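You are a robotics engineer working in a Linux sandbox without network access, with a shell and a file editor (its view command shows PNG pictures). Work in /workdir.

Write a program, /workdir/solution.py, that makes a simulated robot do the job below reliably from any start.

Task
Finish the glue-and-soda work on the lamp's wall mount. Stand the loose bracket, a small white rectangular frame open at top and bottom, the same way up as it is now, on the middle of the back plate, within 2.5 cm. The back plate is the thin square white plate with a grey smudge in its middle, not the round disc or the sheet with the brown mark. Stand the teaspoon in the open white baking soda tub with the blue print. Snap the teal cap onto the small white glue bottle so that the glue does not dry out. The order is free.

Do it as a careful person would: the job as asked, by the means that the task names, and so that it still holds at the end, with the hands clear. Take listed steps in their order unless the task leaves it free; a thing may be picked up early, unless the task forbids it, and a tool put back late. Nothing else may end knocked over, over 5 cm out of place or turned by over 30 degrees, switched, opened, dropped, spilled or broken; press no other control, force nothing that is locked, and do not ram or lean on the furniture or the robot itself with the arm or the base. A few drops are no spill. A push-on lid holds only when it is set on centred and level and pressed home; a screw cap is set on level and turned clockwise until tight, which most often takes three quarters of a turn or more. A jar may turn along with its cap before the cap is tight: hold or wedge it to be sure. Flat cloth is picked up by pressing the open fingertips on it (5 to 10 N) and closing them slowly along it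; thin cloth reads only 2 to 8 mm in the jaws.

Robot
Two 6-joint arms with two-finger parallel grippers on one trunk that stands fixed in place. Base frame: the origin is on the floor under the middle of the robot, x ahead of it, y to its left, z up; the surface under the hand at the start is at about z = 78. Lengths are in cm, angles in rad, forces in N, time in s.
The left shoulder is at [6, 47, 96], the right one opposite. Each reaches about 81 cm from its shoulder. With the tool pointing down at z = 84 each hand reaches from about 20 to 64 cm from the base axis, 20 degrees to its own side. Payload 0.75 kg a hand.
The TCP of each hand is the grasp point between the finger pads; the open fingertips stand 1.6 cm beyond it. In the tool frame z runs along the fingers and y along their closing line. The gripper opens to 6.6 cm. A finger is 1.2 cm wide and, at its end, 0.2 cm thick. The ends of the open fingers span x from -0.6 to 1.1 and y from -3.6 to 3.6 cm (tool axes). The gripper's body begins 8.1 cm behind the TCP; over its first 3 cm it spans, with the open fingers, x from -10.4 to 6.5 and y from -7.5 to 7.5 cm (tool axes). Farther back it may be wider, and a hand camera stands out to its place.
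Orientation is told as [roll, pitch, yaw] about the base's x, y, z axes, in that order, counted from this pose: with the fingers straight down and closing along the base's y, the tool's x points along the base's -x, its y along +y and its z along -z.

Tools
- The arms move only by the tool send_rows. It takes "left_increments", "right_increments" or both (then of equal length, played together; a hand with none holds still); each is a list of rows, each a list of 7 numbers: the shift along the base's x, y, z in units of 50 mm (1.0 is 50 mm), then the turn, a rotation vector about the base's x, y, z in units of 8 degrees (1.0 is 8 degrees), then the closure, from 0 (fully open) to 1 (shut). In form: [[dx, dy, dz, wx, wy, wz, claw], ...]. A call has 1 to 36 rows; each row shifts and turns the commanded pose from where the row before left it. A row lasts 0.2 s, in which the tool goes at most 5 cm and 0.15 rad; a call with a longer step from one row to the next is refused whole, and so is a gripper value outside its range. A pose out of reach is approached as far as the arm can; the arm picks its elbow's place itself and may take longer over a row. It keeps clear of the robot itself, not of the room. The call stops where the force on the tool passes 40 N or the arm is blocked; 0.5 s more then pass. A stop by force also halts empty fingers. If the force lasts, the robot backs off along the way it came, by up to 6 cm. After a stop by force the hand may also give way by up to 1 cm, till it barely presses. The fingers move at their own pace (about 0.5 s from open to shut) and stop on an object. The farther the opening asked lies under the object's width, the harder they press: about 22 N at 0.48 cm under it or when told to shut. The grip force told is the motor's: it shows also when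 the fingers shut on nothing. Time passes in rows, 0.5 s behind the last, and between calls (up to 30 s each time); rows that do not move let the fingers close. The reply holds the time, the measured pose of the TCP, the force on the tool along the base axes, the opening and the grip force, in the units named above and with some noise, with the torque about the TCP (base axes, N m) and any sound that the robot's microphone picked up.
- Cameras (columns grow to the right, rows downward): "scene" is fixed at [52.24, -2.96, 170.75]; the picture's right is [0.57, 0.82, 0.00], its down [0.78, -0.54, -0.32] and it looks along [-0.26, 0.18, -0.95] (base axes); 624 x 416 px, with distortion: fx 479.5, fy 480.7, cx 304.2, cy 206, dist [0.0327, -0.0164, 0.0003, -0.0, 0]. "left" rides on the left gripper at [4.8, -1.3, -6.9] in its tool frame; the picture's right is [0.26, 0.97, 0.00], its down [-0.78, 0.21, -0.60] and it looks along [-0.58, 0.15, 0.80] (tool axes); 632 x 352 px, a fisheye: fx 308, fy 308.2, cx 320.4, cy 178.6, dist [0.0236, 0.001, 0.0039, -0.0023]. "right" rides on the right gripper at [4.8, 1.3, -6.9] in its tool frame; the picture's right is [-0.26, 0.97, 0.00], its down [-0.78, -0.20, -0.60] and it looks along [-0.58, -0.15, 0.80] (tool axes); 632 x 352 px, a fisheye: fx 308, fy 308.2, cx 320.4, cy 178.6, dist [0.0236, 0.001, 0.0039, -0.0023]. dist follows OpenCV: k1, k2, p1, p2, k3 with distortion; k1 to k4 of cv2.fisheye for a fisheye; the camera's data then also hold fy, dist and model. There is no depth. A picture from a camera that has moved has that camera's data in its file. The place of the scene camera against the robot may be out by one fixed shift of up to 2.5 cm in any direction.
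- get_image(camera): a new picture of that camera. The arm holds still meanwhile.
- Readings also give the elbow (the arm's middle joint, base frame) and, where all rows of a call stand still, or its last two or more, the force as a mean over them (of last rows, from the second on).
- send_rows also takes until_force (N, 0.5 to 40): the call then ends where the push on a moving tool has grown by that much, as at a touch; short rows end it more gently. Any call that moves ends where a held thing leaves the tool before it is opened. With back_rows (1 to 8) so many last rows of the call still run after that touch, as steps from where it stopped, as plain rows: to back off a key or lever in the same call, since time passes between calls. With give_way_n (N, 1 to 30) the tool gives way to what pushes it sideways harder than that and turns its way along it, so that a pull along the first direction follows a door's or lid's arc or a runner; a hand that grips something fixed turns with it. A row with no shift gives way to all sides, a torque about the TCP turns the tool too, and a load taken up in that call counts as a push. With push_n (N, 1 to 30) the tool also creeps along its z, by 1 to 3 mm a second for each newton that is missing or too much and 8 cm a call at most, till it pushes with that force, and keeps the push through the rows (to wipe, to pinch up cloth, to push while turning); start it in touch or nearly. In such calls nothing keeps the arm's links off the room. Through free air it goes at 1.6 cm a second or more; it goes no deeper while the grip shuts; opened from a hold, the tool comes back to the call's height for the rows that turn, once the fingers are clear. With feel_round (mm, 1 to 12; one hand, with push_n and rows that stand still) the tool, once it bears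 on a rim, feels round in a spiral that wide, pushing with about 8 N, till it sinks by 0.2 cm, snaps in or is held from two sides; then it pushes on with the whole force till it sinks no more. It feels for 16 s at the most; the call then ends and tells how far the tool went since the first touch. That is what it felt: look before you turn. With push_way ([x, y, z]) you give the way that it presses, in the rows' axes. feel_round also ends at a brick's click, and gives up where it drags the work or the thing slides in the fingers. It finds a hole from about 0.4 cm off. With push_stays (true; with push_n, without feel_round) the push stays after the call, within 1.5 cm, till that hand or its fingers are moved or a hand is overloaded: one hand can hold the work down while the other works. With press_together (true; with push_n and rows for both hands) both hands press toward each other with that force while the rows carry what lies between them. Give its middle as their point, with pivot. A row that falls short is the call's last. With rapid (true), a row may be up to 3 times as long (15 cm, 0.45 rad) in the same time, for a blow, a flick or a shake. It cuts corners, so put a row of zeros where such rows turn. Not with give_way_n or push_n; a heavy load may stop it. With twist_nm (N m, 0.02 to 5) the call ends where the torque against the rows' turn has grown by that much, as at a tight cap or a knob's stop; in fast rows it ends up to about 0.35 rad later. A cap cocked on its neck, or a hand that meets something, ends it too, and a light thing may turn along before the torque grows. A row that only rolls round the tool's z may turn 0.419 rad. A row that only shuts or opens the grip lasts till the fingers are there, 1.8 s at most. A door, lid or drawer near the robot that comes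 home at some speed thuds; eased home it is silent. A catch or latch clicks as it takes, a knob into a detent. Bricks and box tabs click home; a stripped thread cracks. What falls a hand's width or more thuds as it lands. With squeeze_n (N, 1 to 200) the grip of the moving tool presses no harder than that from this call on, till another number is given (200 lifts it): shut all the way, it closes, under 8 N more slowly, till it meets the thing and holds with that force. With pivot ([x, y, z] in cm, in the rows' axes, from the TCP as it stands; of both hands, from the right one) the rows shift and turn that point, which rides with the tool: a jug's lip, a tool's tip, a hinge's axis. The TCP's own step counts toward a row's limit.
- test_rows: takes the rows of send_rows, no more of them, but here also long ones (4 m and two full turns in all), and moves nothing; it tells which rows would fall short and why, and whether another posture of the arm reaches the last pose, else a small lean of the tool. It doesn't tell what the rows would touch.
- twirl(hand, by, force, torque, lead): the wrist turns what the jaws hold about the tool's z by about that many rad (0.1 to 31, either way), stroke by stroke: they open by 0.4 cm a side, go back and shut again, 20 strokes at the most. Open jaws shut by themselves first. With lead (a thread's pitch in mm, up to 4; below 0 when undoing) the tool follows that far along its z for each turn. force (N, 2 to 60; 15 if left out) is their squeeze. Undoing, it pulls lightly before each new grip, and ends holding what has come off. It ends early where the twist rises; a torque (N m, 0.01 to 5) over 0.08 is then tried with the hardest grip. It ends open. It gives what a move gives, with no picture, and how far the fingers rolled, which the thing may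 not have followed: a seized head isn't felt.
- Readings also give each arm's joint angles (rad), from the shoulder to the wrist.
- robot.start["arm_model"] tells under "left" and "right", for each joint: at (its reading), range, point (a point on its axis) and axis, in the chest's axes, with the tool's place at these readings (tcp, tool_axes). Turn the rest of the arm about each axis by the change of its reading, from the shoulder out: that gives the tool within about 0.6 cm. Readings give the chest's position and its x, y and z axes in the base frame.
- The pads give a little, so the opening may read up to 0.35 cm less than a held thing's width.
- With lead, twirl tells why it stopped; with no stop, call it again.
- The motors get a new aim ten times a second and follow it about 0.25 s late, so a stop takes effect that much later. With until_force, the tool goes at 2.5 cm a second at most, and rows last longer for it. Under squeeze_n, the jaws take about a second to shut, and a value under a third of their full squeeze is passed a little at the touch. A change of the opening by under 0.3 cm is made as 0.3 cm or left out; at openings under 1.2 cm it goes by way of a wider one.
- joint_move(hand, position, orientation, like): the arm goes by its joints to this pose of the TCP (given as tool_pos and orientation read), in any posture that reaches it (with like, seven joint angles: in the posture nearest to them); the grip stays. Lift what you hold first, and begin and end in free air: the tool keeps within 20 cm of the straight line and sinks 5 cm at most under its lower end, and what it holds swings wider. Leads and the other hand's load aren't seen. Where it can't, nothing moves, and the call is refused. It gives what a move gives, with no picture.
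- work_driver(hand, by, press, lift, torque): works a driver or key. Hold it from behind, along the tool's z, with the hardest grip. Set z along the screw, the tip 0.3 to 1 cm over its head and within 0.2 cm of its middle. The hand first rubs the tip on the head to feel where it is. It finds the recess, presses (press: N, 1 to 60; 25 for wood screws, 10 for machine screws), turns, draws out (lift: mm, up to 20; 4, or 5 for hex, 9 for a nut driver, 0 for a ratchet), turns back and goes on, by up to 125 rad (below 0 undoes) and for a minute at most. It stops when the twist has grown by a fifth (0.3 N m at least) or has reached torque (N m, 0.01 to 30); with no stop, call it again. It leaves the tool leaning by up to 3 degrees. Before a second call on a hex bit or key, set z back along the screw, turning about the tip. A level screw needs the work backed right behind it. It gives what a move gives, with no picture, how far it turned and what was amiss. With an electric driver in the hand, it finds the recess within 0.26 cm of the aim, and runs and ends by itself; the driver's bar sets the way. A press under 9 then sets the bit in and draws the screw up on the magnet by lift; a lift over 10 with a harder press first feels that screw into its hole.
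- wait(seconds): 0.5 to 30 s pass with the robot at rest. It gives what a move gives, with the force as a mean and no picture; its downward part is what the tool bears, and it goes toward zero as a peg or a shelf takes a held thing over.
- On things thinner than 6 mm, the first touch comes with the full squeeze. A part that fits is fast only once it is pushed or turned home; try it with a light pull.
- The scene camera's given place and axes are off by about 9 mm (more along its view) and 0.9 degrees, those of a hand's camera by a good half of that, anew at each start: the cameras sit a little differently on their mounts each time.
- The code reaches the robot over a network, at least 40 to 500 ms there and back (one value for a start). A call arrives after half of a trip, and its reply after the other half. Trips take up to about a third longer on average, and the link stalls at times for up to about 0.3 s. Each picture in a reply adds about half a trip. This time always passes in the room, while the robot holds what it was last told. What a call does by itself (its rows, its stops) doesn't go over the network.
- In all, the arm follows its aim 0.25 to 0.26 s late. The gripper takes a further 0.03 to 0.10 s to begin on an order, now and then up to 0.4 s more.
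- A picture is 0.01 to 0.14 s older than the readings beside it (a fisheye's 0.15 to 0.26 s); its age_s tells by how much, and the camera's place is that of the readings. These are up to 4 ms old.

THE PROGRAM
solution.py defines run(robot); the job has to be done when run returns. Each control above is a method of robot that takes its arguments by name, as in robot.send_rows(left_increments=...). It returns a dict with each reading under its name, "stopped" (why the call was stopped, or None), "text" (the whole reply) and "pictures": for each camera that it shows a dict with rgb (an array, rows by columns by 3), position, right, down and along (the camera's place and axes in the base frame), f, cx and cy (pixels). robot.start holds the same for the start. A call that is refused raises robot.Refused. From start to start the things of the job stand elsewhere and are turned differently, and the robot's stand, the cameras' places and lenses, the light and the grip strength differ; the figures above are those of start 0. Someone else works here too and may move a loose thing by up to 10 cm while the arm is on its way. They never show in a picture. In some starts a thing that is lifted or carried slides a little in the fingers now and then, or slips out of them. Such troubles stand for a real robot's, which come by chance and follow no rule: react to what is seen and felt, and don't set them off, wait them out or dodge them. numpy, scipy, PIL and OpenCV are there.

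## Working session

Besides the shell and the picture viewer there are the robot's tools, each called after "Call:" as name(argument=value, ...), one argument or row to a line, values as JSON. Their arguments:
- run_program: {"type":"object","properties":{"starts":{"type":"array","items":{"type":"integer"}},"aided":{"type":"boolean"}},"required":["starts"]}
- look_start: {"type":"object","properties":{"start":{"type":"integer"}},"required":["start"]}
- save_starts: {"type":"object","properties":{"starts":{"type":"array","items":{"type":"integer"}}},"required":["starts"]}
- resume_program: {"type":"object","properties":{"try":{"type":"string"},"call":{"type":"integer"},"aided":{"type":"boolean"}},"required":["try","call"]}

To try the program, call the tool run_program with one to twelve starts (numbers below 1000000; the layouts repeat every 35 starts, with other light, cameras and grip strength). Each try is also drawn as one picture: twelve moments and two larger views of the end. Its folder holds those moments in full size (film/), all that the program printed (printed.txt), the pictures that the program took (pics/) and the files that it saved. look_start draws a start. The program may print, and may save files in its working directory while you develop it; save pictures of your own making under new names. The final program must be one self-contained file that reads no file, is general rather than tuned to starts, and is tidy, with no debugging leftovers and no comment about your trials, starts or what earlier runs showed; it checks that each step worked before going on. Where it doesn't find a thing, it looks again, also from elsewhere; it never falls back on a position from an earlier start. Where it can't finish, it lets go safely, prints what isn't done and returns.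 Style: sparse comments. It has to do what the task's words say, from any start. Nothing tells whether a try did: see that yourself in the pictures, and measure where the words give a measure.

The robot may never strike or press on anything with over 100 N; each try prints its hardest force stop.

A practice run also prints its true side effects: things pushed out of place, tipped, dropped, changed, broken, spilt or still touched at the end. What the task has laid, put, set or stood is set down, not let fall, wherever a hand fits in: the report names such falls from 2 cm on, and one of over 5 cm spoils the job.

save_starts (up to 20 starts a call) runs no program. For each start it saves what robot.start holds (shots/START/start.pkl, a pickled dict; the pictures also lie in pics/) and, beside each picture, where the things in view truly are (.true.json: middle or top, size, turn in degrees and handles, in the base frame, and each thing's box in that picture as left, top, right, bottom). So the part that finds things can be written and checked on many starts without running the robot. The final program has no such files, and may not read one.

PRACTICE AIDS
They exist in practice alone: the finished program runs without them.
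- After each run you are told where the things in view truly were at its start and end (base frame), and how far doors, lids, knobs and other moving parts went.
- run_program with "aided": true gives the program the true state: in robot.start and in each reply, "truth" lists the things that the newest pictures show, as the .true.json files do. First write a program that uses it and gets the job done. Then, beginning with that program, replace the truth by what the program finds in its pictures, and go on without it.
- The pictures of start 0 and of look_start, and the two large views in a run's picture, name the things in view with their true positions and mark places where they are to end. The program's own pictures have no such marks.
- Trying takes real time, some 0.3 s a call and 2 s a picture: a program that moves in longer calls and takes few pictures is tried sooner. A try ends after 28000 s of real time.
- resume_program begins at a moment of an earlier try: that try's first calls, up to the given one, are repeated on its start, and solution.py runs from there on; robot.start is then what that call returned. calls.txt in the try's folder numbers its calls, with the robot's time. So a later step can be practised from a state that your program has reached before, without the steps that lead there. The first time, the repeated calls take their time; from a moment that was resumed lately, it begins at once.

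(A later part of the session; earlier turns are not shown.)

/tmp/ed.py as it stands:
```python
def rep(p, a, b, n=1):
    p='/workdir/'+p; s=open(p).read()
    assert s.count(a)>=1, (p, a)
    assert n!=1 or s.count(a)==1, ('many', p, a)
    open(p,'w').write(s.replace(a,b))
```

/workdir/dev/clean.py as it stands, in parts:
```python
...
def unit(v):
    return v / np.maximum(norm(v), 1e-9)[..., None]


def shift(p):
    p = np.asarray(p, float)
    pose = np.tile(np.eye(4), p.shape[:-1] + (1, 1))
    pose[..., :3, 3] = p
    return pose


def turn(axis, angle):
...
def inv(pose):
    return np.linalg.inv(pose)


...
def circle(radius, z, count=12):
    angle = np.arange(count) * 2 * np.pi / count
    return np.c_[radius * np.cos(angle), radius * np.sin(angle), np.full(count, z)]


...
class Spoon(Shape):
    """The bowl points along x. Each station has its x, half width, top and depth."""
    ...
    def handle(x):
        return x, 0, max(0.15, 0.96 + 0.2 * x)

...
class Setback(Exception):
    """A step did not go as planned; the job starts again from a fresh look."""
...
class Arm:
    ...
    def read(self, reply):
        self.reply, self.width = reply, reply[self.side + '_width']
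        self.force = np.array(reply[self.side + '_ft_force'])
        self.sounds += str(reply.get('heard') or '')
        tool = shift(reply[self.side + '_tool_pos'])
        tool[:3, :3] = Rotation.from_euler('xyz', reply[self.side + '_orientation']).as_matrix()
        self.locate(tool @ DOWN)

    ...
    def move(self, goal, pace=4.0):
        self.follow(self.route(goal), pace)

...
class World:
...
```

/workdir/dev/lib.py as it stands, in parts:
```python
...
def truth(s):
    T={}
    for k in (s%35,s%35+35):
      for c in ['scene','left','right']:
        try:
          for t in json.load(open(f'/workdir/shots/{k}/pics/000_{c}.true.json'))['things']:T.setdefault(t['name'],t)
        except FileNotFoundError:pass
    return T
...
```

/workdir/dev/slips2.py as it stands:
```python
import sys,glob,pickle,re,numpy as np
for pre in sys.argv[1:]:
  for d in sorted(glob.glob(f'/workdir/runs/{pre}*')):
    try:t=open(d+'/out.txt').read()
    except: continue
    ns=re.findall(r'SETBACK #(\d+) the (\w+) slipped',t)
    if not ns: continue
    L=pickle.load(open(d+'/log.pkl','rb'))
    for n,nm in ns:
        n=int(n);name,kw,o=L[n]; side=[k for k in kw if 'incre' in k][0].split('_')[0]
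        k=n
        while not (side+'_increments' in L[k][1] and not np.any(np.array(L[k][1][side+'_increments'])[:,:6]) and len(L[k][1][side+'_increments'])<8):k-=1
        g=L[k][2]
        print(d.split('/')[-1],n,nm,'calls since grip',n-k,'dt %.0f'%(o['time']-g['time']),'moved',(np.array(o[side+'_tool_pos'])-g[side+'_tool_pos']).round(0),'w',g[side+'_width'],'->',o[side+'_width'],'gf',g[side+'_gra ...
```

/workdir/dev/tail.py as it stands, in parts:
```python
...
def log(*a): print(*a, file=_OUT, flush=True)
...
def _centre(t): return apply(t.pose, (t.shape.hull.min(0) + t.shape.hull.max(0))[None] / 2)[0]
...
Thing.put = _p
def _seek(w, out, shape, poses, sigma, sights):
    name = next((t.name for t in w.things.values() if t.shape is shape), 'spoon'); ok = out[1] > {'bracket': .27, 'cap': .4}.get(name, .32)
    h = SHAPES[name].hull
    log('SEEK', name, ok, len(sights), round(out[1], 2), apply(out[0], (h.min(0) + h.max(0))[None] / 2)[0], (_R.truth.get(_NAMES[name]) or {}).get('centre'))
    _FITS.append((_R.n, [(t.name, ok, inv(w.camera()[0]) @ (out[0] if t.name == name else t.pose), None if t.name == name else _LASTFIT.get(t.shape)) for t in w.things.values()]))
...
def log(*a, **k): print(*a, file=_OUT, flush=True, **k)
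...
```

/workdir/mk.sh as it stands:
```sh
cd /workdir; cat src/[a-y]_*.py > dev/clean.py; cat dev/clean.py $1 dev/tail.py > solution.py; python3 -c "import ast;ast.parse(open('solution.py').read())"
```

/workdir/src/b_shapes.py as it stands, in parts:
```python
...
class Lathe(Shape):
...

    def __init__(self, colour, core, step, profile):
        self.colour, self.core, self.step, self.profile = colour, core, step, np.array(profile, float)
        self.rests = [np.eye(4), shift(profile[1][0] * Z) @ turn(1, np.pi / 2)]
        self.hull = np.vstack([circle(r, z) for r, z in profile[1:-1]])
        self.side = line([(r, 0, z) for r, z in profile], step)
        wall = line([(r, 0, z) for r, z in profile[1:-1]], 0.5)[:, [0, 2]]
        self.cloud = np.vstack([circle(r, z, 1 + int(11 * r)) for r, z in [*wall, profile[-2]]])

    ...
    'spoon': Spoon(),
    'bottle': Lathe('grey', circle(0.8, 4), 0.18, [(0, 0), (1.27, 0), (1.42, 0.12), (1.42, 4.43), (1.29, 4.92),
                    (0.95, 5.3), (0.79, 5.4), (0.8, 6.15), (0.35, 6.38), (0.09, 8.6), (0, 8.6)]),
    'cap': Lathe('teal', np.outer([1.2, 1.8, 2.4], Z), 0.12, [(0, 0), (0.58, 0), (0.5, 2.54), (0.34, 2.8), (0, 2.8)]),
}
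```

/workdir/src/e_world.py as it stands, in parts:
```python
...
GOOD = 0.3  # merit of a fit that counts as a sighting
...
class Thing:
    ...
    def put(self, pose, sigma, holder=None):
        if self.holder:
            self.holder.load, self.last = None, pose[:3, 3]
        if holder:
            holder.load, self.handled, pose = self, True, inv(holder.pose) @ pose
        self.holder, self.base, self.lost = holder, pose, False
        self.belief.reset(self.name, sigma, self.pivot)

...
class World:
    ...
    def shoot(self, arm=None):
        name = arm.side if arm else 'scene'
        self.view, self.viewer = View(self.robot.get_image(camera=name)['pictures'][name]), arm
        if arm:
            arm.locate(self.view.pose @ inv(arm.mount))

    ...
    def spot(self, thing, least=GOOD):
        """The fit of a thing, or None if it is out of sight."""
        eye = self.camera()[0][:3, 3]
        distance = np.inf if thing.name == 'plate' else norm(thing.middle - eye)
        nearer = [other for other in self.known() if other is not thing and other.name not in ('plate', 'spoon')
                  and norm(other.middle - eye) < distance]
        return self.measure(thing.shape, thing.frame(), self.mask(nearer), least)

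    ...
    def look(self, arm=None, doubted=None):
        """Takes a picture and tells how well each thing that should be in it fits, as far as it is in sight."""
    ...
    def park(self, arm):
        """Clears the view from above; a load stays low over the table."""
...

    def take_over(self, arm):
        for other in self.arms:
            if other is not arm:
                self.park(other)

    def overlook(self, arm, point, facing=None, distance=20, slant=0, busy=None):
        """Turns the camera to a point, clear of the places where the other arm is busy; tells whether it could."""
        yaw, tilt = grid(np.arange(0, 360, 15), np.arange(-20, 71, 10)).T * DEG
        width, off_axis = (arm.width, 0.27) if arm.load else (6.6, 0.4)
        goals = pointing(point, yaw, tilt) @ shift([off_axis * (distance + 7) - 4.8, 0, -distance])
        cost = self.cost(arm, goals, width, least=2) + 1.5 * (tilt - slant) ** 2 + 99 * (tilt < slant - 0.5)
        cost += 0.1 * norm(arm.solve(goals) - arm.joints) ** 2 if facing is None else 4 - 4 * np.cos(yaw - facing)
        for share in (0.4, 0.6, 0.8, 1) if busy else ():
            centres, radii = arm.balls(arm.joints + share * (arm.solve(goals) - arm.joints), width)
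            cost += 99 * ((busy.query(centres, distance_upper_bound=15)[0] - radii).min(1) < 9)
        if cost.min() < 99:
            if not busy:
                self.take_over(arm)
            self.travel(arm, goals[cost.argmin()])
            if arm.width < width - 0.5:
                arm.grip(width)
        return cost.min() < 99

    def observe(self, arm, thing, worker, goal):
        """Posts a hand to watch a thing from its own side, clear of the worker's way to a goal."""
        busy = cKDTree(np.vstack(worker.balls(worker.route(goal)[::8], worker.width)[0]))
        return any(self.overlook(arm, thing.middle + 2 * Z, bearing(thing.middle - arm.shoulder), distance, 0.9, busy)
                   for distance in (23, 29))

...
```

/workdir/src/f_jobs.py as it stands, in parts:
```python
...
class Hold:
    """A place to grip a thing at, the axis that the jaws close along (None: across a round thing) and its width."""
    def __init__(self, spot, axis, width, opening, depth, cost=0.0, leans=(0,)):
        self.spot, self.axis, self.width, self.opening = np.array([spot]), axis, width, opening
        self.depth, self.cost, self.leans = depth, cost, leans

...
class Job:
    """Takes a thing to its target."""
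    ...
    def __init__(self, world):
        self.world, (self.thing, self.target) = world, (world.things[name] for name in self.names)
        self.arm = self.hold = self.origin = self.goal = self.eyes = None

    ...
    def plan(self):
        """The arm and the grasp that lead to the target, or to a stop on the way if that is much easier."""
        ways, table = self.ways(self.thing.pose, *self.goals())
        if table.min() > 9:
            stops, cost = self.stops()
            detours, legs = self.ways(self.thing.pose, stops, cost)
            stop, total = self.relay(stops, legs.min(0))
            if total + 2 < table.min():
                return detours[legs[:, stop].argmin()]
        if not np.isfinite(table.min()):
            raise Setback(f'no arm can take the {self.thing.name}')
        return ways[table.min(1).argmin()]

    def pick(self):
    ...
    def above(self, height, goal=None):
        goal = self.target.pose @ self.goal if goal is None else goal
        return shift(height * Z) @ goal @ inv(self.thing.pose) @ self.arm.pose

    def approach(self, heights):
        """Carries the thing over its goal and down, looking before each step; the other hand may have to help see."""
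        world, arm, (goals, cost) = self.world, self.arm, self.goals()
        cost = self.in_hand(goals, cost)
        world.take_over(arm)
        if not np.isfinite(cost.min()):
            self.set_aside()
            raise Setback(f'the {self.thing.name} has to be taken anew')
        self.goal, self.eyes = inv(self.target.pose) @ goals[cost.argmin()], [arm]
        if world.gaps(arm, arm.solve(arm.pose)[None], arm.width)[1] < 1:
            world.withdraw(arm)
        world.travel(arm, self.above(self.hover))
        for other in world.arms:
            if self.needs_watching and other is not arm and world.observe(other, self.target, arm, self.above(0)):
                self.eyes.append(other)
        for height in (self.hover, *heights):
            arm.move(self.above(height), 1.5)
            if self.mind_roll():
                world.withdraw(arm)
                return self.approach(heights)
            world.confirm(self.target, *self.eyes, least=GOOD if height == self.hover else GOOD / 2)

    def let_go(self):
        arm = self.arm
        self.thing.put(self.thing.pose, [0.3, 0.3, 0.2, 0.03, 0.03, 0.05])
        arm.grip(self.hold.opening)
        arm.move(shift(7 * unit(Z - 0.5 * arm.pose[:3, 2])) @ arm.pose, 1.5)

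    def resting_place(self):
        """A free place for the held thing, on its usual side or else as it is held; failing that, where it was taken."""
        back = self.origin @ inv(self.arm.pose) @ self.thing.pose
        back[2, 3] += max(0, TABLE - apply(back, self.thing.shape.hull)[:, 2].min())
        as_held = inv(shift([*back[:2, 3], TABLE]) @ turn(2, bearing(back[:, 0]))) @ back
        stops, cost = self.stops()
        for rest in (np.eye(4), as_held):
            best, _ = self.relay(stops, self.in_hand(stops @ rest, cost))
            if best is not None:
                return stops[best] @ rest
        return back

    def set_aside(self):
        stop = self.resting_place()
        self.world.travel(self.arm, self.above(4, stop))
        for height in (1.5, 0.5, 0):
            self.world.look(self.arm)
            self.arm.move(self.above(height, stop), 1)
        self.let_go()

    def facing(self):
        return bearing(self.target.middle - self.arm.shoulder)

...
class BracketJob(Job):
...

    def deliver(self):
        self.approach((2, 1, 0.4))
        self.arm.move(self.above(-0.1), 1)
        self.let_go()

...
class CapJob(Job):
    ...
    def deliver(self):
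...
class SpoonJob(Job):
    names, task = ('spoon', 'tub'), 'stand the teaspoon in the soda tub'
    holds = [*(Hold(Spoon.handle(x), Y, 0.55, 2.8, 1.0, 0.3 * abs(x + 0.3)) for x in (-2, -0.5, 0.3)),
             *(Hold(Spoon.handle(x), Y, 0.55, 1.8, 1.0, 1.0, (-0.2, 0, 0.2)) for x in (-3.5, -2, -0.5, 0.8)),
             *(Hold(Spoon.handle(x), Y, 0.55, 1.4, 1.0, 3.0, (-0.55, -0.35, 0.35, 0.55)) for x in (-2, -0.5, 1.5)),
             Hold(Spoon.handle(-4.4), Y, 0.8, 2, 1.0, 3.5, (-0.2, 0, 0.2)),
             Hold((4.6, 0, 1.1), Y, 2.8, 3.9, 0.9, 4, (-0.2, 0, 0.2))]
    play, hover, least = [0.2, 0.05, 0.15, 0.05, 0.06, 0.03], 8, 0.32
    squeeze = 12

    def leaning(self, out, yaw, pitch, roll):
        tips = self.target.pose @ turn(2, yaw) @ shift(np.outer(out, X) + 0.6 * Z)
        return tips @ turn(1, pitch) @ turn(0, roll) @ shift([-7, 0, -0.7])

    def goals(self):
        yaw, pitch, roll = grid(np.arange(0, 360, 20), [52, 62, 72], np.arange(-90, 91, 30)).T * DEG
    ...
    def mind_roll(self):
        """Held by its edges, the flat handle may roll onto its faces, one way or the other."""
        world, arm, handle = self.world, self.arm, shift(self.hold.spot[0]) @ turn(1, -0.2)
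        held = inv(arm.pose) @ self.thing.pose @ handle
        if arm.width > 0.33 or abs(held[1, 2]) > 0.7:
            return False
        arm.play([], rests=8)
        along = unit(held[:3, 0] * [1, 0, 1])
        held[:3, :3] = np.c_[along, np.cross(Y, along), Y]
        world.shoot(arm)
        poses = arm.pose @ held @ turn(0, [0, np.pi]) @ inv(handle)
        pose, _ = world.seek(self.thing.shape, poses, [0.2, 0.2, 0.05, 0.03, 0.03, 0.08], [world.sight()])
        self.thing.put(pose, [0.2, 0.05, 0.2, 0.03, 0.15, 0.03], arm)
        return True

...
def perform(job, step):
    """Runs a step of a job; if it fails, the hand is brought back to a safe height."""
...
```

```bash
cd /workdir && python3 dev/slips2.py 024; cat dev/gripstat.py | head -30; python3 dev/gripstat.py 021 022 024 | cut -c1-170
```

```text
024_start200 130 spoon calls since grip 1 dt 2 moved [-0. -0.  3.] w 0.53 -> 0.0 gf 13.1 20.1
024_start200 154 spoon calls since grip 1 dt 2 moved [ 0. -0.  3.] w 0.54 -> 0.0 gf 13.8 20.1
024_start206 144 spoon calls since grip 1 dt 3 moved [-0.  0.  2.] w 0.57 -> 0.0 gf 13.6 25.3
import sys,glob,re,pickle
import numpy as np
for d in sorted(g for p in sys.argv[1:] for g in glob.glob(f'/workdir/runs/{p}*')):
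    t=open(d+'/out.txt').read()
    for part in t.split('PLAN spoon')[1:]:
        h=re.match(r' (\w+) hold (\d+).*?tool z \[(.*?)\]',part)
        m=re.search(r'#(\d+) [lr] n=0 \[(.*?)\] w (0\.\d+) ',part)
        if not m:continue
        rest=part[m.end():]
        held=re.findall(r'held spoon est \[(.*?)\] tilt ([\d.]+) true \[(.*?)\] (\d+)',rest)
        s=re.search(r'SETBACK #(\d+) the spoon slipped',rest);r='ROLLED' in rest
        print(d.split('/')[-1].ljust(12),'h',h.group(2),'tz',h.group(3).split()[-1].ljust(5),'z',m.group(2).split()[-1].ljust(5),'w',m.group(3).ljust(4),'tilt',held[0][3].rjust(2) if held else ' -','ROLL' if r else '',f'DROP+{int(s.group(1))-int(m.group(1))}' if s else '')
021_start140 h 1 tz -0.97 z 106.28 w 0.0  tilt 14  
021_start142 h 2 tz -0.87 z 105.97 w 0.0  tilt  -  
021_start142 h 1 tz -0.97 z 79.82 w 0.55 tilt 13  
021_start143 h 1 tz -0.87 z 104.63 w 0.0  tilt  2  
021_start145 h 1 tz -0.87 z 79.6  w 0.55 tilt  6  
021_start147 h 1 tz -0.97 z 79.74 w 0.54 tilt 10  
021_start148 h 1 tz -0.97 z 79.68 w 0.57 tilt  2  
021_start150 h 5 tz -0.97 z 104.96 w 0.0  tilt  5  
021_start152 h 1 tz -0.97 z 105.95 w 0.0  tilt  1  
021_start153 h 1 tz -0.97 z 105.68 w 0.0  tilt  2  
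021_start155 h 1 tz -0.97 z 79.78 w 0.56 tilt  5  
021_start156 h 1 tz -0.87 z 104.78 w 0.0  tilt 14  
021_start157 h 1 tz -0.87 z 79.41 w 0.55 tilt  1  
022_start176 h 2 tz -0.87 z 79.93 w 0.5  tilt  1  
022_start179 h 1 tz -0.87 z 105.94 w 0.0  tilt  -  DROP+24
022_start179 h 1 tz -0.87 z 79.54 w 0.53 tilt 14  DROP+3
022_start179 h 1 tz -1.   z 79.56 w 0.57 tilt  0  
022_start181 h 1 tz -0.87 z 106.02 w 0.0  tilt  1  
022_start184 h 2 tz -0.87 z 105.83 w 0.0  tilt 10  
022_start186 h 6 tz -0.85 z 79.61 w 0.46 tilt 87 ROLL 
022_start189 h 0 tz -0.97 z 106.02 w 0.0  tilt  1  
022_start193 h 5 tz -0.95 z 79.58 w 0.53 tilt  5  
022_start194 h 1 tz -0.97 z 106.11 w 0.0  tilt  2  
022_start195 h 1 tz -0.87 z 105.92 w 0.0  tilt  6  
022_start196 h 1 tz -0.97 z 79.52 w 0.56 tilt  3  
022_start197 h 1 tz -0.97 z 79.79 w 0.56 tilt  1  
022_start198 h 1 tz -0.97 z 105.93 w 0.0  tilt  1  
024_start199 h 1 tz -0.97 z 79.81 w 0.53 tilt 10  
024_start200 h 1 tz -0.87 z 79.61 w 0.53 tilt  -  DROP+1
024_start200 h 1 tz -0.97 z 79.56 w 0.54 tilt  -  DROP+1
024_start200 h 1 tz -0.87 z 79.55 w 0.53 tilt 12  
024_start201 h 1 tz -0.87 z 105.  w 0.0  tilt  3  
024_start202 h 0 tz -0.97 z 106.41 w 0.0  tilt  1  
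024_start203 h 5 tz -0.98 z 79.67 w 0.22 tilt  3 ROLL 
024_start204 h 1 tz -1.   z 79.31 w 0.55 tilt  1  
024_start205 h 2 tz -0.97 z 79.34 w 0.5  tilt  5  
024_start206 h 1 tz -0.97 z 104.8 w 0.0  tilt  -  DROP+24
024_start206 h 1 tz -0.97 z 79.56 w 0.51 tilt 14  
024_start207 h 1 tz -0.97 z 106.22 w 0.0  tilt  6  
024_start208 h 1 tz -0.97 z 79.62 w 0.56 tilt 17  
024_start209 h 1 tz -0.87 z 106.12 w 0.0  tilt  1  
024_start209 h 0 tz -0.87 z 79.67 w 0.61 tilt 12  
```

```bash
cd /workdir && python3 - <<'EOF'
import sys; sys.path.insert(0,'/tmp')
from ed import rep
rep('src/f_jobs.py', "A free place for the held thing, on its usual side or else as it is held; failing that, where it was taken.", "A free place for the held thing, on its usual side or else as it is held; failing that, where it was.")
rep('src/b_shapes.py', """    def __init__(self, colour, core, step, profile):
        self.colour, self.core, self.step, self.profile = colour, core, step, np.array(profile, float)
        self.rests = [np.eye(4), shift(profile[1][0] * Z) @ turn(1, np.pi / 2)]
""", """    def __init__(self, colour, core, step, profile, may_lie=False):
        self.colour, self.core, self.step, self.profile = colour, core, step, np.array(profile, float)
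        if may_lie:
            self.rests = [np.eye(4), shift(profile[1][0] * Z) @ turn(1, np.pi / 2)]
""")
rep('src/b_shapes.py', """    'bottle': Lathe('grey', circle(0.8, 4), 0.18, [(0, 0), (1.27, 0), (1.42, 0.12), (1.42, 4.43), (1.29, 4.92),
                    (0.95, 5.3), (0.79, 5.4), (0.8, 6.15), (0.35, 6.38), (0.09, 8.6), (0, 8.6)]),
    'cap': Lathe('teal', np.outer([1.2, 1.8, 2.4], Z), 0.12, [(0, 0), (0.58, 0), (0.5, 2.54), (0.34, 2.8), (0, 2.8)]),
""", """    'bottle': Lathe('grey', circle(0.8, 4), 0.18,
                    [(0, 0), (1.27, 0), (1.42, 0.12), (1.42, 4.43), (1.29, 4.92), (0.95, 5.3), (0.79, 5.4),
                     (0.8, 6.15), (0.35, 6.38), (0.09, 8.6), (0, 8.6)]),
    'cap': Lathe('teal', np.outer([1.2, 1.8, 2.4], Z), 0.12,
                 [(0, 0), (0.58, 0), (0.5, 2.54), (0.34, 2.8), (0, 2.8)], may_lie=True),
""")
EOF
cat > dev/x_noraise.py <<'EOF'

_g0 = SpoonJob.goals
SpoonJob.goals = lambda j: tuple(v[:378] for v in _g0(j))
EOF
sh mk.sh dev/x_noraise.py
```

```text
(no output)
```

Call:
run_program(
  starts=[203],
  aided=true,
)

```text
start 203: the program ran to its end; ended at 305 s after 165 calls; force stops 0; side effects: none; picture: runs/025_start203/film.png
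truly, at the start (base frame, cm): bracket box middle [33.4, 23.0, 80.0], turned -90.0 degrees; back plate middle [46.7, 7.1, 78.1], turned 164.0 degrees; teaspoon middle [51.9, -18.6, 78.7], turned -171.0 degrees; soda tub middle [49.8, -10.1, 81.5], turned -93.0 degrees; instant glue bottle middle [28.1, -14.9, 82.3], turned -53.0 degrees; glue cap middle [33.0, 5.0, 79.4], turned -90.0 degrees; pipe lamp body middle [60.8, 21.0, 83.6], turned -114.0 degrees; small powder cup middle [62.3, 7.8, 79.6], turned -90.0 degrees
truly, at the end (base frame, cm): bracket box middle [46.6, 7.0, 80.2], turned 0.0 degrees; back plate middle [46.7, 7.1, 78.1], turned 164.0 degrees; teaspoon middle [51.8, -12.1, 83.8], turned 140.0 degrees; soda tub middle [49.8, -10.1, 81.5], turned -93.0 degrees; instant glue bottle middle [28.2, -14.7, 82.3], turned -53.0 degrees; pencil middle [58.7, -63.5, 78.4], turned 4.0 degrees; drawing compass middle [58.2, -68.5, 78.6], turned 0.0 degrees; paper sheet middle [60.5, -45.0, 78.0], its own corners [[49.7, -30.3, 78.0], [50.3, -60.0, 78.0], [71.3, -59.7, 78.0], [70.7, -30.0, 78.0]], 100% lying open; glue cap middle [28.2, -14.7, 86.0], turned -110.0 degrees; compass leg middle [59.6, -70.9, 78.6], turned to 12.0 degrees (shut 0.0, open 75.0)
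truly, parts that move: compass leg turns from 0 (shut) to 75 (open) degrees: 12 at the start, 12 to 12 on the way, 12 at the end; kitchen scale tare button slides from 0 (shut) to 2 (open) mm: -0 at the start, -0 to -0 on the way, -0 at the end
done: stand the bracket on the back plate
done: snap the cap onto the glue bottle
done: stand the teaspoon in the soda tub
```

```bash
cd /workdir && sed -n '/PLAN spoon/,$p' runs/025_start203/out.txt | grep -E 'PLAN|SETBACK|RELAY|ROLL|AIM|TRUE|HUNT|SEEK|cpu|w 0\.[1-9]'| sed 's/  */ /g' | cut -c1-130 | head -50
```

```text
PLAN spoon right hold 5 [0.48 1.03 0.97 0.21 1.09 0.22] tool z [-0.03 0.2 -0.98] x [-0.99 -0.16 0. ]
#125 r n=0 [ 52.92 -18.32 79.58] w 0.54 F [-16.5 -7.8 3. ] 
#126 r n=5 [ 52.73 -18.48 81.93] w 0.54 F [-2.6 -1.2 -8.3] err [-0.19 -0.17 -0.66] 1.1
#128 r n=21 [ 51.12 -10.78 94.93] w 0.54 F [-2.9 -6.6 3.2] err [0.34 0.13 0.75] 2.9
#130 r n=2 [ 50.87 -10.84 93.58] w 0.54 F [15.1 24.4 -5.5] err [ 0.1 0.16 -0.56] 0.5
#133 r n=2 [ 50.62 -11.12 93.6 ] w 0.54 F [-13. -20.5 1. ] err [-0.16 -0.17 0.61] 0.6
#136 r n=4 [ 50.59 -11.06 89.93] w 0.54 F [-13.2 -20.1 3.3] err [-0.2 -0.15 -0.06] 0.3
#139 r n=2 [ 50.89 -10.82 88.29] w 0.54 F [-6.1 -7.5 4.5] err [0.09 0.1 0.31] 0.4
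#142 r n=2 [ 50.78 -11. 86.78] w 0.54 F [3. 4.2 4.1] err [-0.02 -0.08 -0. ] 0.4
AIM spoon [ 0.99 1.13 0.93 -1.16 1.33 2.08] tool z [ 0.76 -0.46 -0.46] x [-0.35 0.3 -0.89]
#145 r n=1 [ 50.67 -10.99 85.86] w 0.54 F [ -9. -14.8 4.6] err [-0.14 -0.07 -0.12] 0.3
SEEK spoon True 2 0.53 [ 51.79 -11.72 83.58] [51.8, -12.1, 83.8]
SEEK bracket True 2 0.48 [46.25 7.19 80.2 ] [46.6, 7.0, 80.2]
SEEK cap True 2 0.81 [ 28.17 -14.76 86.03] [28.2, -14.7, 86.0]
cpu 53 calls 165
```

```bash
cd /workdir && cat > dev/x_roll.py <<'EOF'

_ap0 = Job.approach
_H = SpoonJob.holds
def _aside(j, heights):
    if not getattr(j, 'tried', 0):
        j.tried = 1
        j.set_aside(); raise Setback('forced aside')
    return _ap0(j, heights)
Job.approach = _aside

def run(robot):
    world = World(robot); job = SpoonJob(world)
    for i in range(8):
        job.holds = [Hold(Spoon.handle(x), Y, 0.55, 1.4, 1.0, 0.0, (-0.55, 0.55)) for x in (-2, -0.5)] if i < 2 else _H
        if not job.thing.placed: perform(job, job.attempt)
    perform(job, world.survey); print('placed', job.thing.placed)
EOF
sh mk.sh dev/x_roll.py
```

```text
(no output)
```

Call:
run_program(
  starts=[203,200,206,179],
  aided=true,
)

```text
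start 203: the program ran to its end; ended at 100 s after 49 calls; force stops 0; side effects: none; picture: runs/026_start203/film.png
truly, at the start (base frame, cm): bracket box middle [33.4, 23.0, 80.0], turned -90.0 degrees; back plate middle [46.7, 7.1, 78.1], turned 164.0 degrees; teaspoon middle [51.9, -18.6, 78.7], turned -171.0 degrees; soda tub middle [49.8, -10.1, 81.5], turned -93.0 degrees; instant glue bottle middle [28.1, -14.9, 82.3], turned -53.0 degrees; glue cap middle [33.0, 5.0, 79.4], turned -90.0 degrees; pipe lamp body middle [60.8, 21.0, 83.6], turned -114.0 degrees; small powder cup middle [62.3, 7.8, 79.6], turned -90.0 degrees
truly, at the end (base frame, cm): bracket box middle [33.4, 23.0, 80.0], turned -90.0 degrees; back plate middle [46.7, 7.1, 78.1], turned 164.0 degrees; teaspoon middle [39.9, -26.3, 78.7], turned -176.0 degrees; soda tub middle [49.8, -10.1, 81.5], turned -93.0 degrees; instant glue bottle middle [28.1, -14.9, 82.3], turned -53.0 degrees; marked pipe middle [57.0, 48.0, 84.8], turned -90.0 degrees; pipe cradle middle [57.0, 48.0, 79.8], turned -90.0 degrees; top disc middle [55.0, 65.0, 78.1], turned -90.0 degrees; paper sheet middle [60.5, -45.0, 78.0], its own corners [[49.7, -30.3, 78.0], [50.3, -60.0, 78.0], [71.3, -59.7, 78.0], [70.7, -30.0, 78.0]], 100% lying open
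truly, parts that move: compass leg turns from 0 (shut) to 75 (open) degrees: 12 at the start, 12 to 12 on the way, 12 at the end; kitchen scale tare button slides from 0 (shut) to 2 (open) mm: -0 at the start, -0 to -0 on the way, -0 at the end
stand the teaspoon in the soda tub: forced aside
stand the teaspoon in the soda tub: no arm can take the spoon
stand the teaspoon in the soda tub: no arm can take the spoon
stand the teaspoon in the soda tub: no arm can take the spoon
stand the teaspoon in the soda tub: no arm can take the spoon
stand the teaspoon in the soda tub: no arm can take the spoon
stand the teaspoon in the soda tub: no arm can take the spoon
stand the teaspoon in the soda tub: no arm can take the spoon
placed False

start 200: the program ran to its end; ended at 321 s after 114 calls; force stops 0; side effects: none; picture: runs/026_start200/film.png
truly, at the start (base frame, cm): bracket box middle [29.1, 6.1, 80.0], turned -90.0 degrees; back plate middle [40.2, 21.4, 78.1], turned 79.0 degrees; teaspoon middle [46.6, -21.6, 78.7], turned 58.0 degrees; soda tub middle [50.8, -6.9, 81.5], turned 118.0 degrees; instant glue bottle middle [39.7, 3.2, 82.3], turned 135.0 degrees; glue cap middle [33.0, 0.0, 79.4], turned -90.0 degrees; small powder cup middle [62.3, 2.8, 79.6], turned -90.0 degrees; pipe lamp body middle [60.8, 16.0, 83.6], turned -114.0 degrees
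truly, at the end (base frame, cm): bracket box middle [29.1, 6.1, 80.0], turned -90.0 degrees; back plate middle [40.2, 21.4, 78.1], turned 79.0 degrees; teaspoon middle [40.8, -3.5, 78.7], turned 60.0 degrees; soda tub middle [50.8, -6.9, 81.5], turned 118.0 degrees; instant glue bottle middle [39.7, 3.2, 82.3], turned 135.0 degrees; marked pipe middle [57.0, 43.0, 84.8], turned -90.0 degrees; top disc middle [55.0, 60.0, 78.1], turned -90.0 degrees; pipe cradle middle [57.0, 43.0, 79.8], turned -90.0 degrees; paper sheet middle [60.5, -50.0, 78.0], its own corners [[49.7, -35.3, 78.0], [50.3, -65.0, 78.0], [71.3, -64.7, 78.0], [70.7, -35.0, 78.0]], 100% lying open; pencil middle [58.7, -68.5, 78.4], turned 4.0 degrees; drawing compass middle [58.2, -73.5, 78.6], turned 0.0 degrees; scrap board middle [56.5, 75.5, 78.9], turned -88.0 degrees
truly, parts that move: kitchen scale tare button slides from 0 (shut) to 2 (open) mm: -0 at the start, -0 to -0 on the way, -0 at the end
stand the teaspoon in the soda tub: forced aside
stand the teaspoon in the soda tub: no arm can take the spoon
stand the teaspoon in the soda tub: no arm can take the spoon
stand the teaspoon in the soda tub: no arm can take the spoon
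stand the teaspoon in the soda tub: no arm can take the spoon
stand the teaspoon in the soda tub: no arm can take the spoon
stand the teaspoon in the soda tub: no arm can take the spoon
stand the teaspoon in the soda tub: no arm can take the spoon
placed False

start 206: the program ran to its end; ended at 202 s after 85 calls; force stops 0; side effects: none; picture: runs/026_start206/film.png
truly, at the start (base frame, cm): bracket box middle [47.4, 5.6, 80.0], turned -90.0 degrees; back plate middle [42.0, 25.0, 78.1], turned -158.0 degrees; teaspoon middle [55.7, -17.5, 78.7], turned -14.0 degrees; soda tub middle [51.4, -5.0, 81.5], turned -90.0 degrees; instant glue bottle middle [33.3, -4.8, 82.3], turned 6.0 degrees; glue cap middle [38.0, 0.0, 79.4], turned -90.0 degrees; pipe lamp body middle [65.8, 16.0, 83.6], turned -114.0 degrees; small powder cup middle [67.3, 2.8, 79.6], turned -90.0 degrees
truly, at the end (base frame, cm): bracket box middle [47.4, 5.6, 80.0], turned -90.0 degrees; back plate middle [42.0, 25.0, 78.1], turned -158.0 degrees; teaspoon middle [51.7, -2.9, 83.5], turned -99.0 degrees; soda tub middle [51.4, -5.0, 81.5], turned -90.0 degrees; instant glue bottle middle [33.3, -4.8, 82.3], turned 6.0 degrees; marked pipe middle [62.0, 43.0, 84.8], turned -90.0 degrees; top disc middle [60.0, 60.0, 78.1], turned -90.0 degrees
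truly, parts that move: kitchen scale tare button slides from 0 (shut) to 2 (open) mm: -0 at the start, -0 to -0 on the way, -0 at the end
stand the teaspoon in the soda tub: the spoon slipped out of the fingers
placed True

start 179: the program ran to its end; ended at 169 s after 61 calls; force stops 0; side effects: none; picture: runs/026_start179/film.png
truly, at the start (base frame, cm): bracket box middle [31.3, 10.2, 80.0], turned -90.0 degrees; back plate middle [43.8, 23.7, 78.1], turned -26.0 degrees; teaspoon middle [45.7, -20.8, 78.7], turned -50.0 degrees; soda tub middle [44.9, 9.6, 81.5], turned 95.0 degrees; instant glue bottle middle [34.2, 1.1, 82.3], turned 20.0 degrees; glue cap middle [33.0, 5.0, 79.4], turned -90.0 degrees; pipe lamp body middle [60.8, 21.0, 83.6], turned -114.0 degrees; small powder cup middle [62.3, 7.8, 79.6], turned -90.0 degrees; marked pipe middle [57.0, 48.0, 84.8], turned -90.0 degrees; pipe cradle middle [57.0, 48.0, 79.8], turned -90.0 degrees
truly, at the end (base frame, cm): bracket box middle [31.3, 10.2, 80.0], turned -90.0 degrees; back plate middle [43.8, 23.7, 78.1], turned -26.0 degrees; teaspoon middle [45.8, -15.9, 78.7], turned -92.0 degrees; soda tub middle [44.9, 9.6, 81.5], turned 95.0 degrees; instant glue bottle middle [34.2, 1.1, 82.3], turned 20.0 degrees; marked pipe middle [57.0, 48.0, 84.8], turned -90.0 degrees; pipe cradle middle [57.0, 48.0, 79.8], turned -90.0 degrees; top disc middle [55.0, 65.0, 78.1], turned -90.0 degrees; pencil middle [58.6, -63.5, 78.4], turned 4.0 degrees; paper sheet middle [60.5, -45.0, 78.0], its own corners [[49.7, -30.3, 78.0], [50.2, -60.0, 78.0], [71.2, -59.7, 78.0], [70.7, -30.0, 78.0]], 100% lying open
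truly, parts that move: compass leg turns from 0 (shut) to 75 (open) degrees: 12 at the start, 12 to 12 on the way, 12 at the end; kitchen scale tare button slides from 0 (shut) to 2 (open) mm: -0 at the start, -0 to -0 on the way, -0 at the end
stand the teaspoon in the soda tub: the spoon is not where it was expected
stand the teaspoon in the soda tub: forced aside
stand the teaspoon in the soda tub: no arm can take the spoon
stand the teaspoon in the soda tub: no arm can take the spoon
stand the teaspoon in the soda tub: no arm can take the spoon
stand the teaspoon in the soda tub: no arm can take the spoon
stand the teaspoon in the soda tub: no arm can take the spoon
stand the teaspoon in the soda tub: no arm can take the spoon
placed False
```

```bash
cd /workdir && for s in 203 200 206 179; do echo == $s; grep -E 'PLAN|SETBACK|RELAY|ROLL|TRUE|SEEK|cpu|Error' runs/026_start$s/out.txt | sed 's/  */ /g' | cut -c1-100; done
```

```text
== 203
PLAN spoon right hold 1 [0.31 1.14 0.86 0.6 1.34 0.04] tool z [-0.29 0.49 -0.82] x [-0.96 -0.14 0.26
SEEK spoon False 1 0.01 [ 52.72 -19.97 81.22] [51.5, -18.8, 81.4]
ROLLED 0.22
RELAY spoon [ 41. -28. 78.] 180 6.7
SETBACK #39 forced aside
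SETBACK #42 no arm can take the spoon
SETBACK #43 no arm can take the spoon
SETBACK #44 no arm can take the spoon
SETBACK #45 no arm can take the spoon
SETBACK #46 no arm can take the spoon
SETBACK #47 no arm can take the spoon
SETBACK #48 no arm can take the spoon
cpu 34 calls 49
== 200
PLAN spoon right hold 1 [ 0.78 0.72 1.71 -1.02 0.56 0.67] tool z [ 0.56 -0.08 -0.82] x [-0.5 -0.83 -
SEEK spoon False 1 0.09 [ 46.58 -21.54 82.26] [46.7, -21.6, 82.0]
ROLLED 0.22
RELAY spoon [41. -4. 78.] 45 6.5
SETBACK #39 forced aside
SEEK spoon False 2 0.08 [54.02 -4.85 85.51] [40.8, -3.5, 78.7]
SEEK spoon False 3 0.09 [54.05 -4.86 85.51] [40.8, -3.5, 78.7]
SEEK spoon False 3 0.16 [49.63 -7.65 84.35] [40.8, -3.5, 78.7]
SETBACK #52 no arm can take the spoon
SEEK spoon False 2 0.07 [ 49.07 -10.06 84.63] [40.8, -3.5, 78.7]
SEEK spoon False 3 0.06 [46.97 -7.29 84.53] [40.8, -3.5, 78.7]
SEEK spoon False 3 0.22 [54.61 -7.21 85.22] [40.8, -3.5, 78.7]
SETBACK #62 no arm can take the spoon
SEEK spoon False 2 0.09 [46.85 -8.27 84.61] [40.8, -3.5, 78.7]
SEEK spoon False 3 0.1 [46.85 -8.39 84.67] [40.8, -3.5, 78.7]
SEEK spoon False 3 0.2 [48.72 -8.85 85.49] [40.8, -3.5, 78.7]
SETBACK #72 no arm can take the spoon
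SEEK spoon False 2 0.07 [ 49.16 -10. 84.48] [40.8, -3.5, 78.7]
SEEK spoon False 3 0.07 [46.91 -7.21 84.6 ] [40.8, -3.5, 78.7]
SEEK spoon False 3 0.23 [48.96 -8.87 85.45] [40.8, -3.5, 78.7]
SETBACK #82 no arm can take the spoon
SEEK spoon False 2 0.08 [47.32 -9.08 84.59] [40.8, -3.5, 78.7]
SEEK spoon False 3 0.08 [46.91 -8.22 84.59] [40.8, -3.5, 78.7]
SEEK spoon False 3 0.23 [54.57 -7.08 85.25] [40.8, -3.5, 78.7]
SETBACK #92 no arm can take the spoon
SEEK spoon False 2 0.09 [47.12 -8.56 84.61] [40.8, -3.5, 78.7]
SEEK spoon False 3 0.09 [46.94 -8.56 84.65] [40.8, -3.5, 78.7]
SEEK spoon False 3 0.23 [54.66 -6.82 85.19] [40.8, -3.5, 78.7]
SETBACK #102 no arm can take the spoon
SEEK spoon False 2 0.08 [47.1 -8.52 84.67] [40.8, -3.5, 78.7]
SEEK spoon False 3 0.08 [46.94 -8.32 84.64] [40.8, -3.5, 78.7]
SEEK spoon False 3 0.17 [48.13 -6.76 83.61] [40.8, -3.5, 78.7]
SETBACK #112 no arm can take the spoon
cpu 83 calls 114
== 206
PLAN spoon right hold 1 [ 0.38 0.9 1.34 0.72 0.47 -0.03] tool z [ 0.34 0.46 -0.82] x [-0.94 0.22 -0.
SEEK spoon False 1 0.0 [ 56.67 -17.94 81.59] [55.5, -17.3, 81.5]
ROLLED 0.22
RELAY spoon [ 53. -20. 78.] 0 6.0
SETBACK #31 the spoon slipped out of the fingers
 TRUE MOVE spoon ([55.7, -17.5, 78.7], 0) -> [50.4, -17.6, 78.7] 18 hand
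PLAN spoon right hold 1 [ 0.39 0.86 1.42 0.84 0.65 -0.46] tool z [ 0.15 0.55 -0.82] x [-0.96 -0.13 -
SEEK spoon False 1 0.0 [ 51.16 -18.22 81.66] [50.3, -17.6, 81.7]
ROLLED 0.22
SEEK spoon True 2 0.56 [52.73 -3.2 83.46] [51.7, -2.9, 83.5]
cpu 57 calls 85
== 179
PLAN spoon right hold 1 [ 0.71 0.64 1.88 -1.33 0.23 -0.39] tool z [ 0.54 0.17 -0.82] x [ 0.63 -0.74 
 TRUE MOVE spoon ([45.7, -20.8, 78.7], 0) -> [39.4, -16.5, 78.7] 18 hand [ 41.16 -21.82 83.41]
SETBACK #20 the spoon is not where it was expected
RELAY spoon [ 37. -20. 78.] 45 11.7
PLAN spoon right hold 1 [ 0.9 0.61 1.95 -1.4 0.32 -0.17] tool z [ 0.54 0.19 -0.82] x [ 0.65 -0.72 0.
SEEK spoon False 1 0.0 [ 39.23 -16.82 82.31] [39.6, -16.4, 82.3]
ROLLED 0.23
RELAY spoon [ 45. -16. 78.] -90 7.0
SETBACK #52 forced aside
SETBACK #55 no arm can take the spoon
SETBACK #56 no arm can take the spoon
SETBACK #57 no arm can take the spoon
SETBACK #58 no arm can take the spoon
SETBACK #59 no arm can take the spoon
SETBACK #60 no arm can take the spoon
cpu 69 calls 61
```

```bash
cd /workdir && for s in 203 200 206 179; do grep -B3 ROLLED runs/026_start$s/out.txt | grep -E '^#' | tail -1 | cut -c1-70; done; cat > /tmp/t2.py <<'EOF'
import sys,re,subprocess
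a=[]
for s in (203,200,206,179):
    t=open(f'/workdir/runs/026_start{s}/out.txt').read()
    for m in re.finditer(r'#(\d+) [^\n]*\nSEEK[^\n]*\nROLLED',t): a.append(f'{s}/{int(m.group(1))+1}')
print(a); subprocess.run(['python3','dev/pv.py','runs/026_start','/tmp/v.png','2','1']+a[:4])
EOF
python3 /tmp/t2.py; grep -h 'SEEK spoon True' runs/01[6-9]*/out.txt runs/02*/out.txt | awk '{print $5}' | sort -n | head -8 | tr '\n' ' '; echo;  grep -h 'SEEK spoon False [23]' runs/01[6-9]*/out.txt runs/02*/out.txt | awk '{print $5}' | sort -n | tail -5 | tr '\n' ' '
```

```text
#29 r n=0 [ 53.6  -20.2   81.91] w 0.22 F [ 3.2  1.2 -8. ]   
#29 r n=0 [ 46.03 -21.14  82.84] w 0.22 F [-0.6 -0.1 -7.8]   
#56 r n=0 [ 51.16 -18.43  82.63] w 0.22 F [ 1.7  0.2 -7.8]   
#42 r n=0 [ 38.53 -16.12  82.85] w 0.23 F [ 0.2 -1.5 -7.5]   
['203/30', '200/30', '206/30', '206/57', '179/43']
0.39 0.41 0.42 0.46 0.46 0.47 0.48 0.48 
0.26 0.26 0.27 0.28 0.28 
```

View /tmp/v.png

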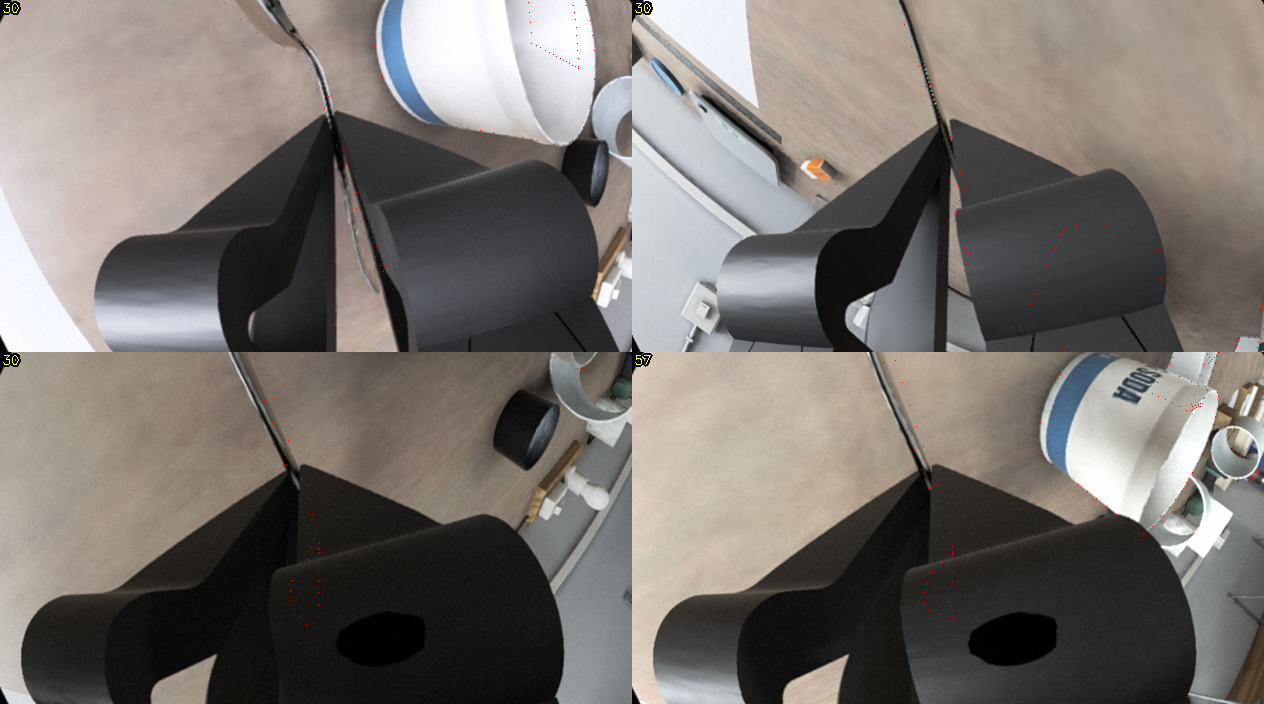

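```bash
cd /workdir && python3 - <<'EOF'
import sys; sys.path.insert(0,'/tmp')
from ed import rep
s=open('/workdir/src/f_jobs.py').read()
a=s.index('        """Held by its edges, the flat handle may roll'); b=s.index('    def deliver(self):\n        self.approach((7, 4, 2, 0.8))')
s=s[:a]+'''        """Held by its edges, the flat handle may roll onto its faces; the other hand looks which way it went."""
        world, arm, spoon = self.world, self.arm, self.thing
        handle = shift(self.hold.spot[0]) @ turn(1, -0.2)
        held = inv(arm.pose) @ spoon.pose @ handle
        if arm.width > 0.33 or abs(held[1, 2]) > 0.7:
            return False
        along, face = unit(held[:3, 0] * [1, 0, 1]), np.copysign(1, held[1, 2]) * Y
        held[:3, :3] = np.c_[along, np.cross(face, along), face]
        eye = world.other(arm) if world.observe(world.other(arm), spoon, arm, arm.pose) else arm
        world.shoot(eye)
        poses, play, merits = arm.pose @ held @ turn(0, [0, np.pi]) @ inv(handle), [0.3, 0.05, 0.3, 0.04, 0.15, 0.04], []
        for pose in poses:
            spoon.put(pose, play, arm)
            fit = world.spot(spoon, np.inf)
            merits.append(max(0.1, fit.merit if fit else 0))
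        spoon.put(poses[np.argmax(merits)], play, arm)
        world.look(eye)
        return True

'''+s[b:]
open('/workdir/src/f_jobs.py','w').write(s)
rep('src/f_jobs.py', """        poses, play, merits = arm.pose @ held @ turn(0, [0, np.pi]) @ inv(handle), [0.3, 0.05, 0.3, 0.04, 0.15, 0.04], []
""", """        poses = arm.pose @ held @ turn(0, [0, np.pi]) @ inv(handle)
        play, merits = [0.3, 0.05, 0.3, 0.04, 0.15, 0.04], []
""")
rep('src/e_world.py', """    def take_over(self, arm):
        for other in self.arms:
            if other is not arm:
                self.park(other)
""", """    def other(self, arm):
        return self.arms[1 - self.arms.index(arm)]
""")
rep('src/e_world.py', "self.take_over(arm)", "self.park(self.other(arm))")
rep('src/f_jobs.py', "        world.take_over(arm)\n", "        world.park(world.other(arm))\n")
rep('src/f_jobs.py', """        for other in world.arms:
            if self.needs_watching and other is not arm and world.observe(other, self.target, arm, self.above(0)):
                self.eyes.append(other)
""", """        if self.needs_watching and world.observe(world.other(arm), self.target, arm, self.above(0)):
            self.eyes.append(world.other(arm))
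""")
rep('src/f_jobs.py', """            self.arm.move(self.above(height, stop), 1)
        self.let_go()
""", """            self.arm.move(self.above(height, stop), 1)
        self.let_go()
        if stop[2, 2] < 0.9:
            self.thing.lost = self.thing.fallen = True
""")
rep('src/f_jobs.py', """        if not np.isfinite(table.min()):
            raise Setback(f'no arm can take the {self.thing.name}')
""", """        if not np.isfinite(table.min()):
            self.thing.lost = self.thing.fallen = True
            raise Setback(f'no arm can take the {self.thing.name}')
""")
rep('src/f_jobs.py', "play, hover, least = [0.2, 0.05, 0.15, 0.05, 0.06, 0.03], 8, 0.32", "play, hover, least = [0.2, 0.05, 0.15, 0.05, 0.06, 0.03], 8, 0.34")
rep('dev/tail.py', "def _seek(w,", """_sp = World.spot
def _spot(w, t, least=GOOD):
    f = _sp(w, t, least)
    if _sys._getframe(1).f_code.co_name == 'mind_roll': log('ROLL?', w.viewer.side, f and (round(f.merit, 2), round(f.seen, 2), round(f.surprise)), _centre(t), (_R.truth.get('teaspoon') or {}).get('centre'))
    return f
World.spot = _spot
def _seek(w,""")
EOF
grep -n take_over src/*.py; sh mk.sh dev/x_roll.py
```

```text
(no output)
```

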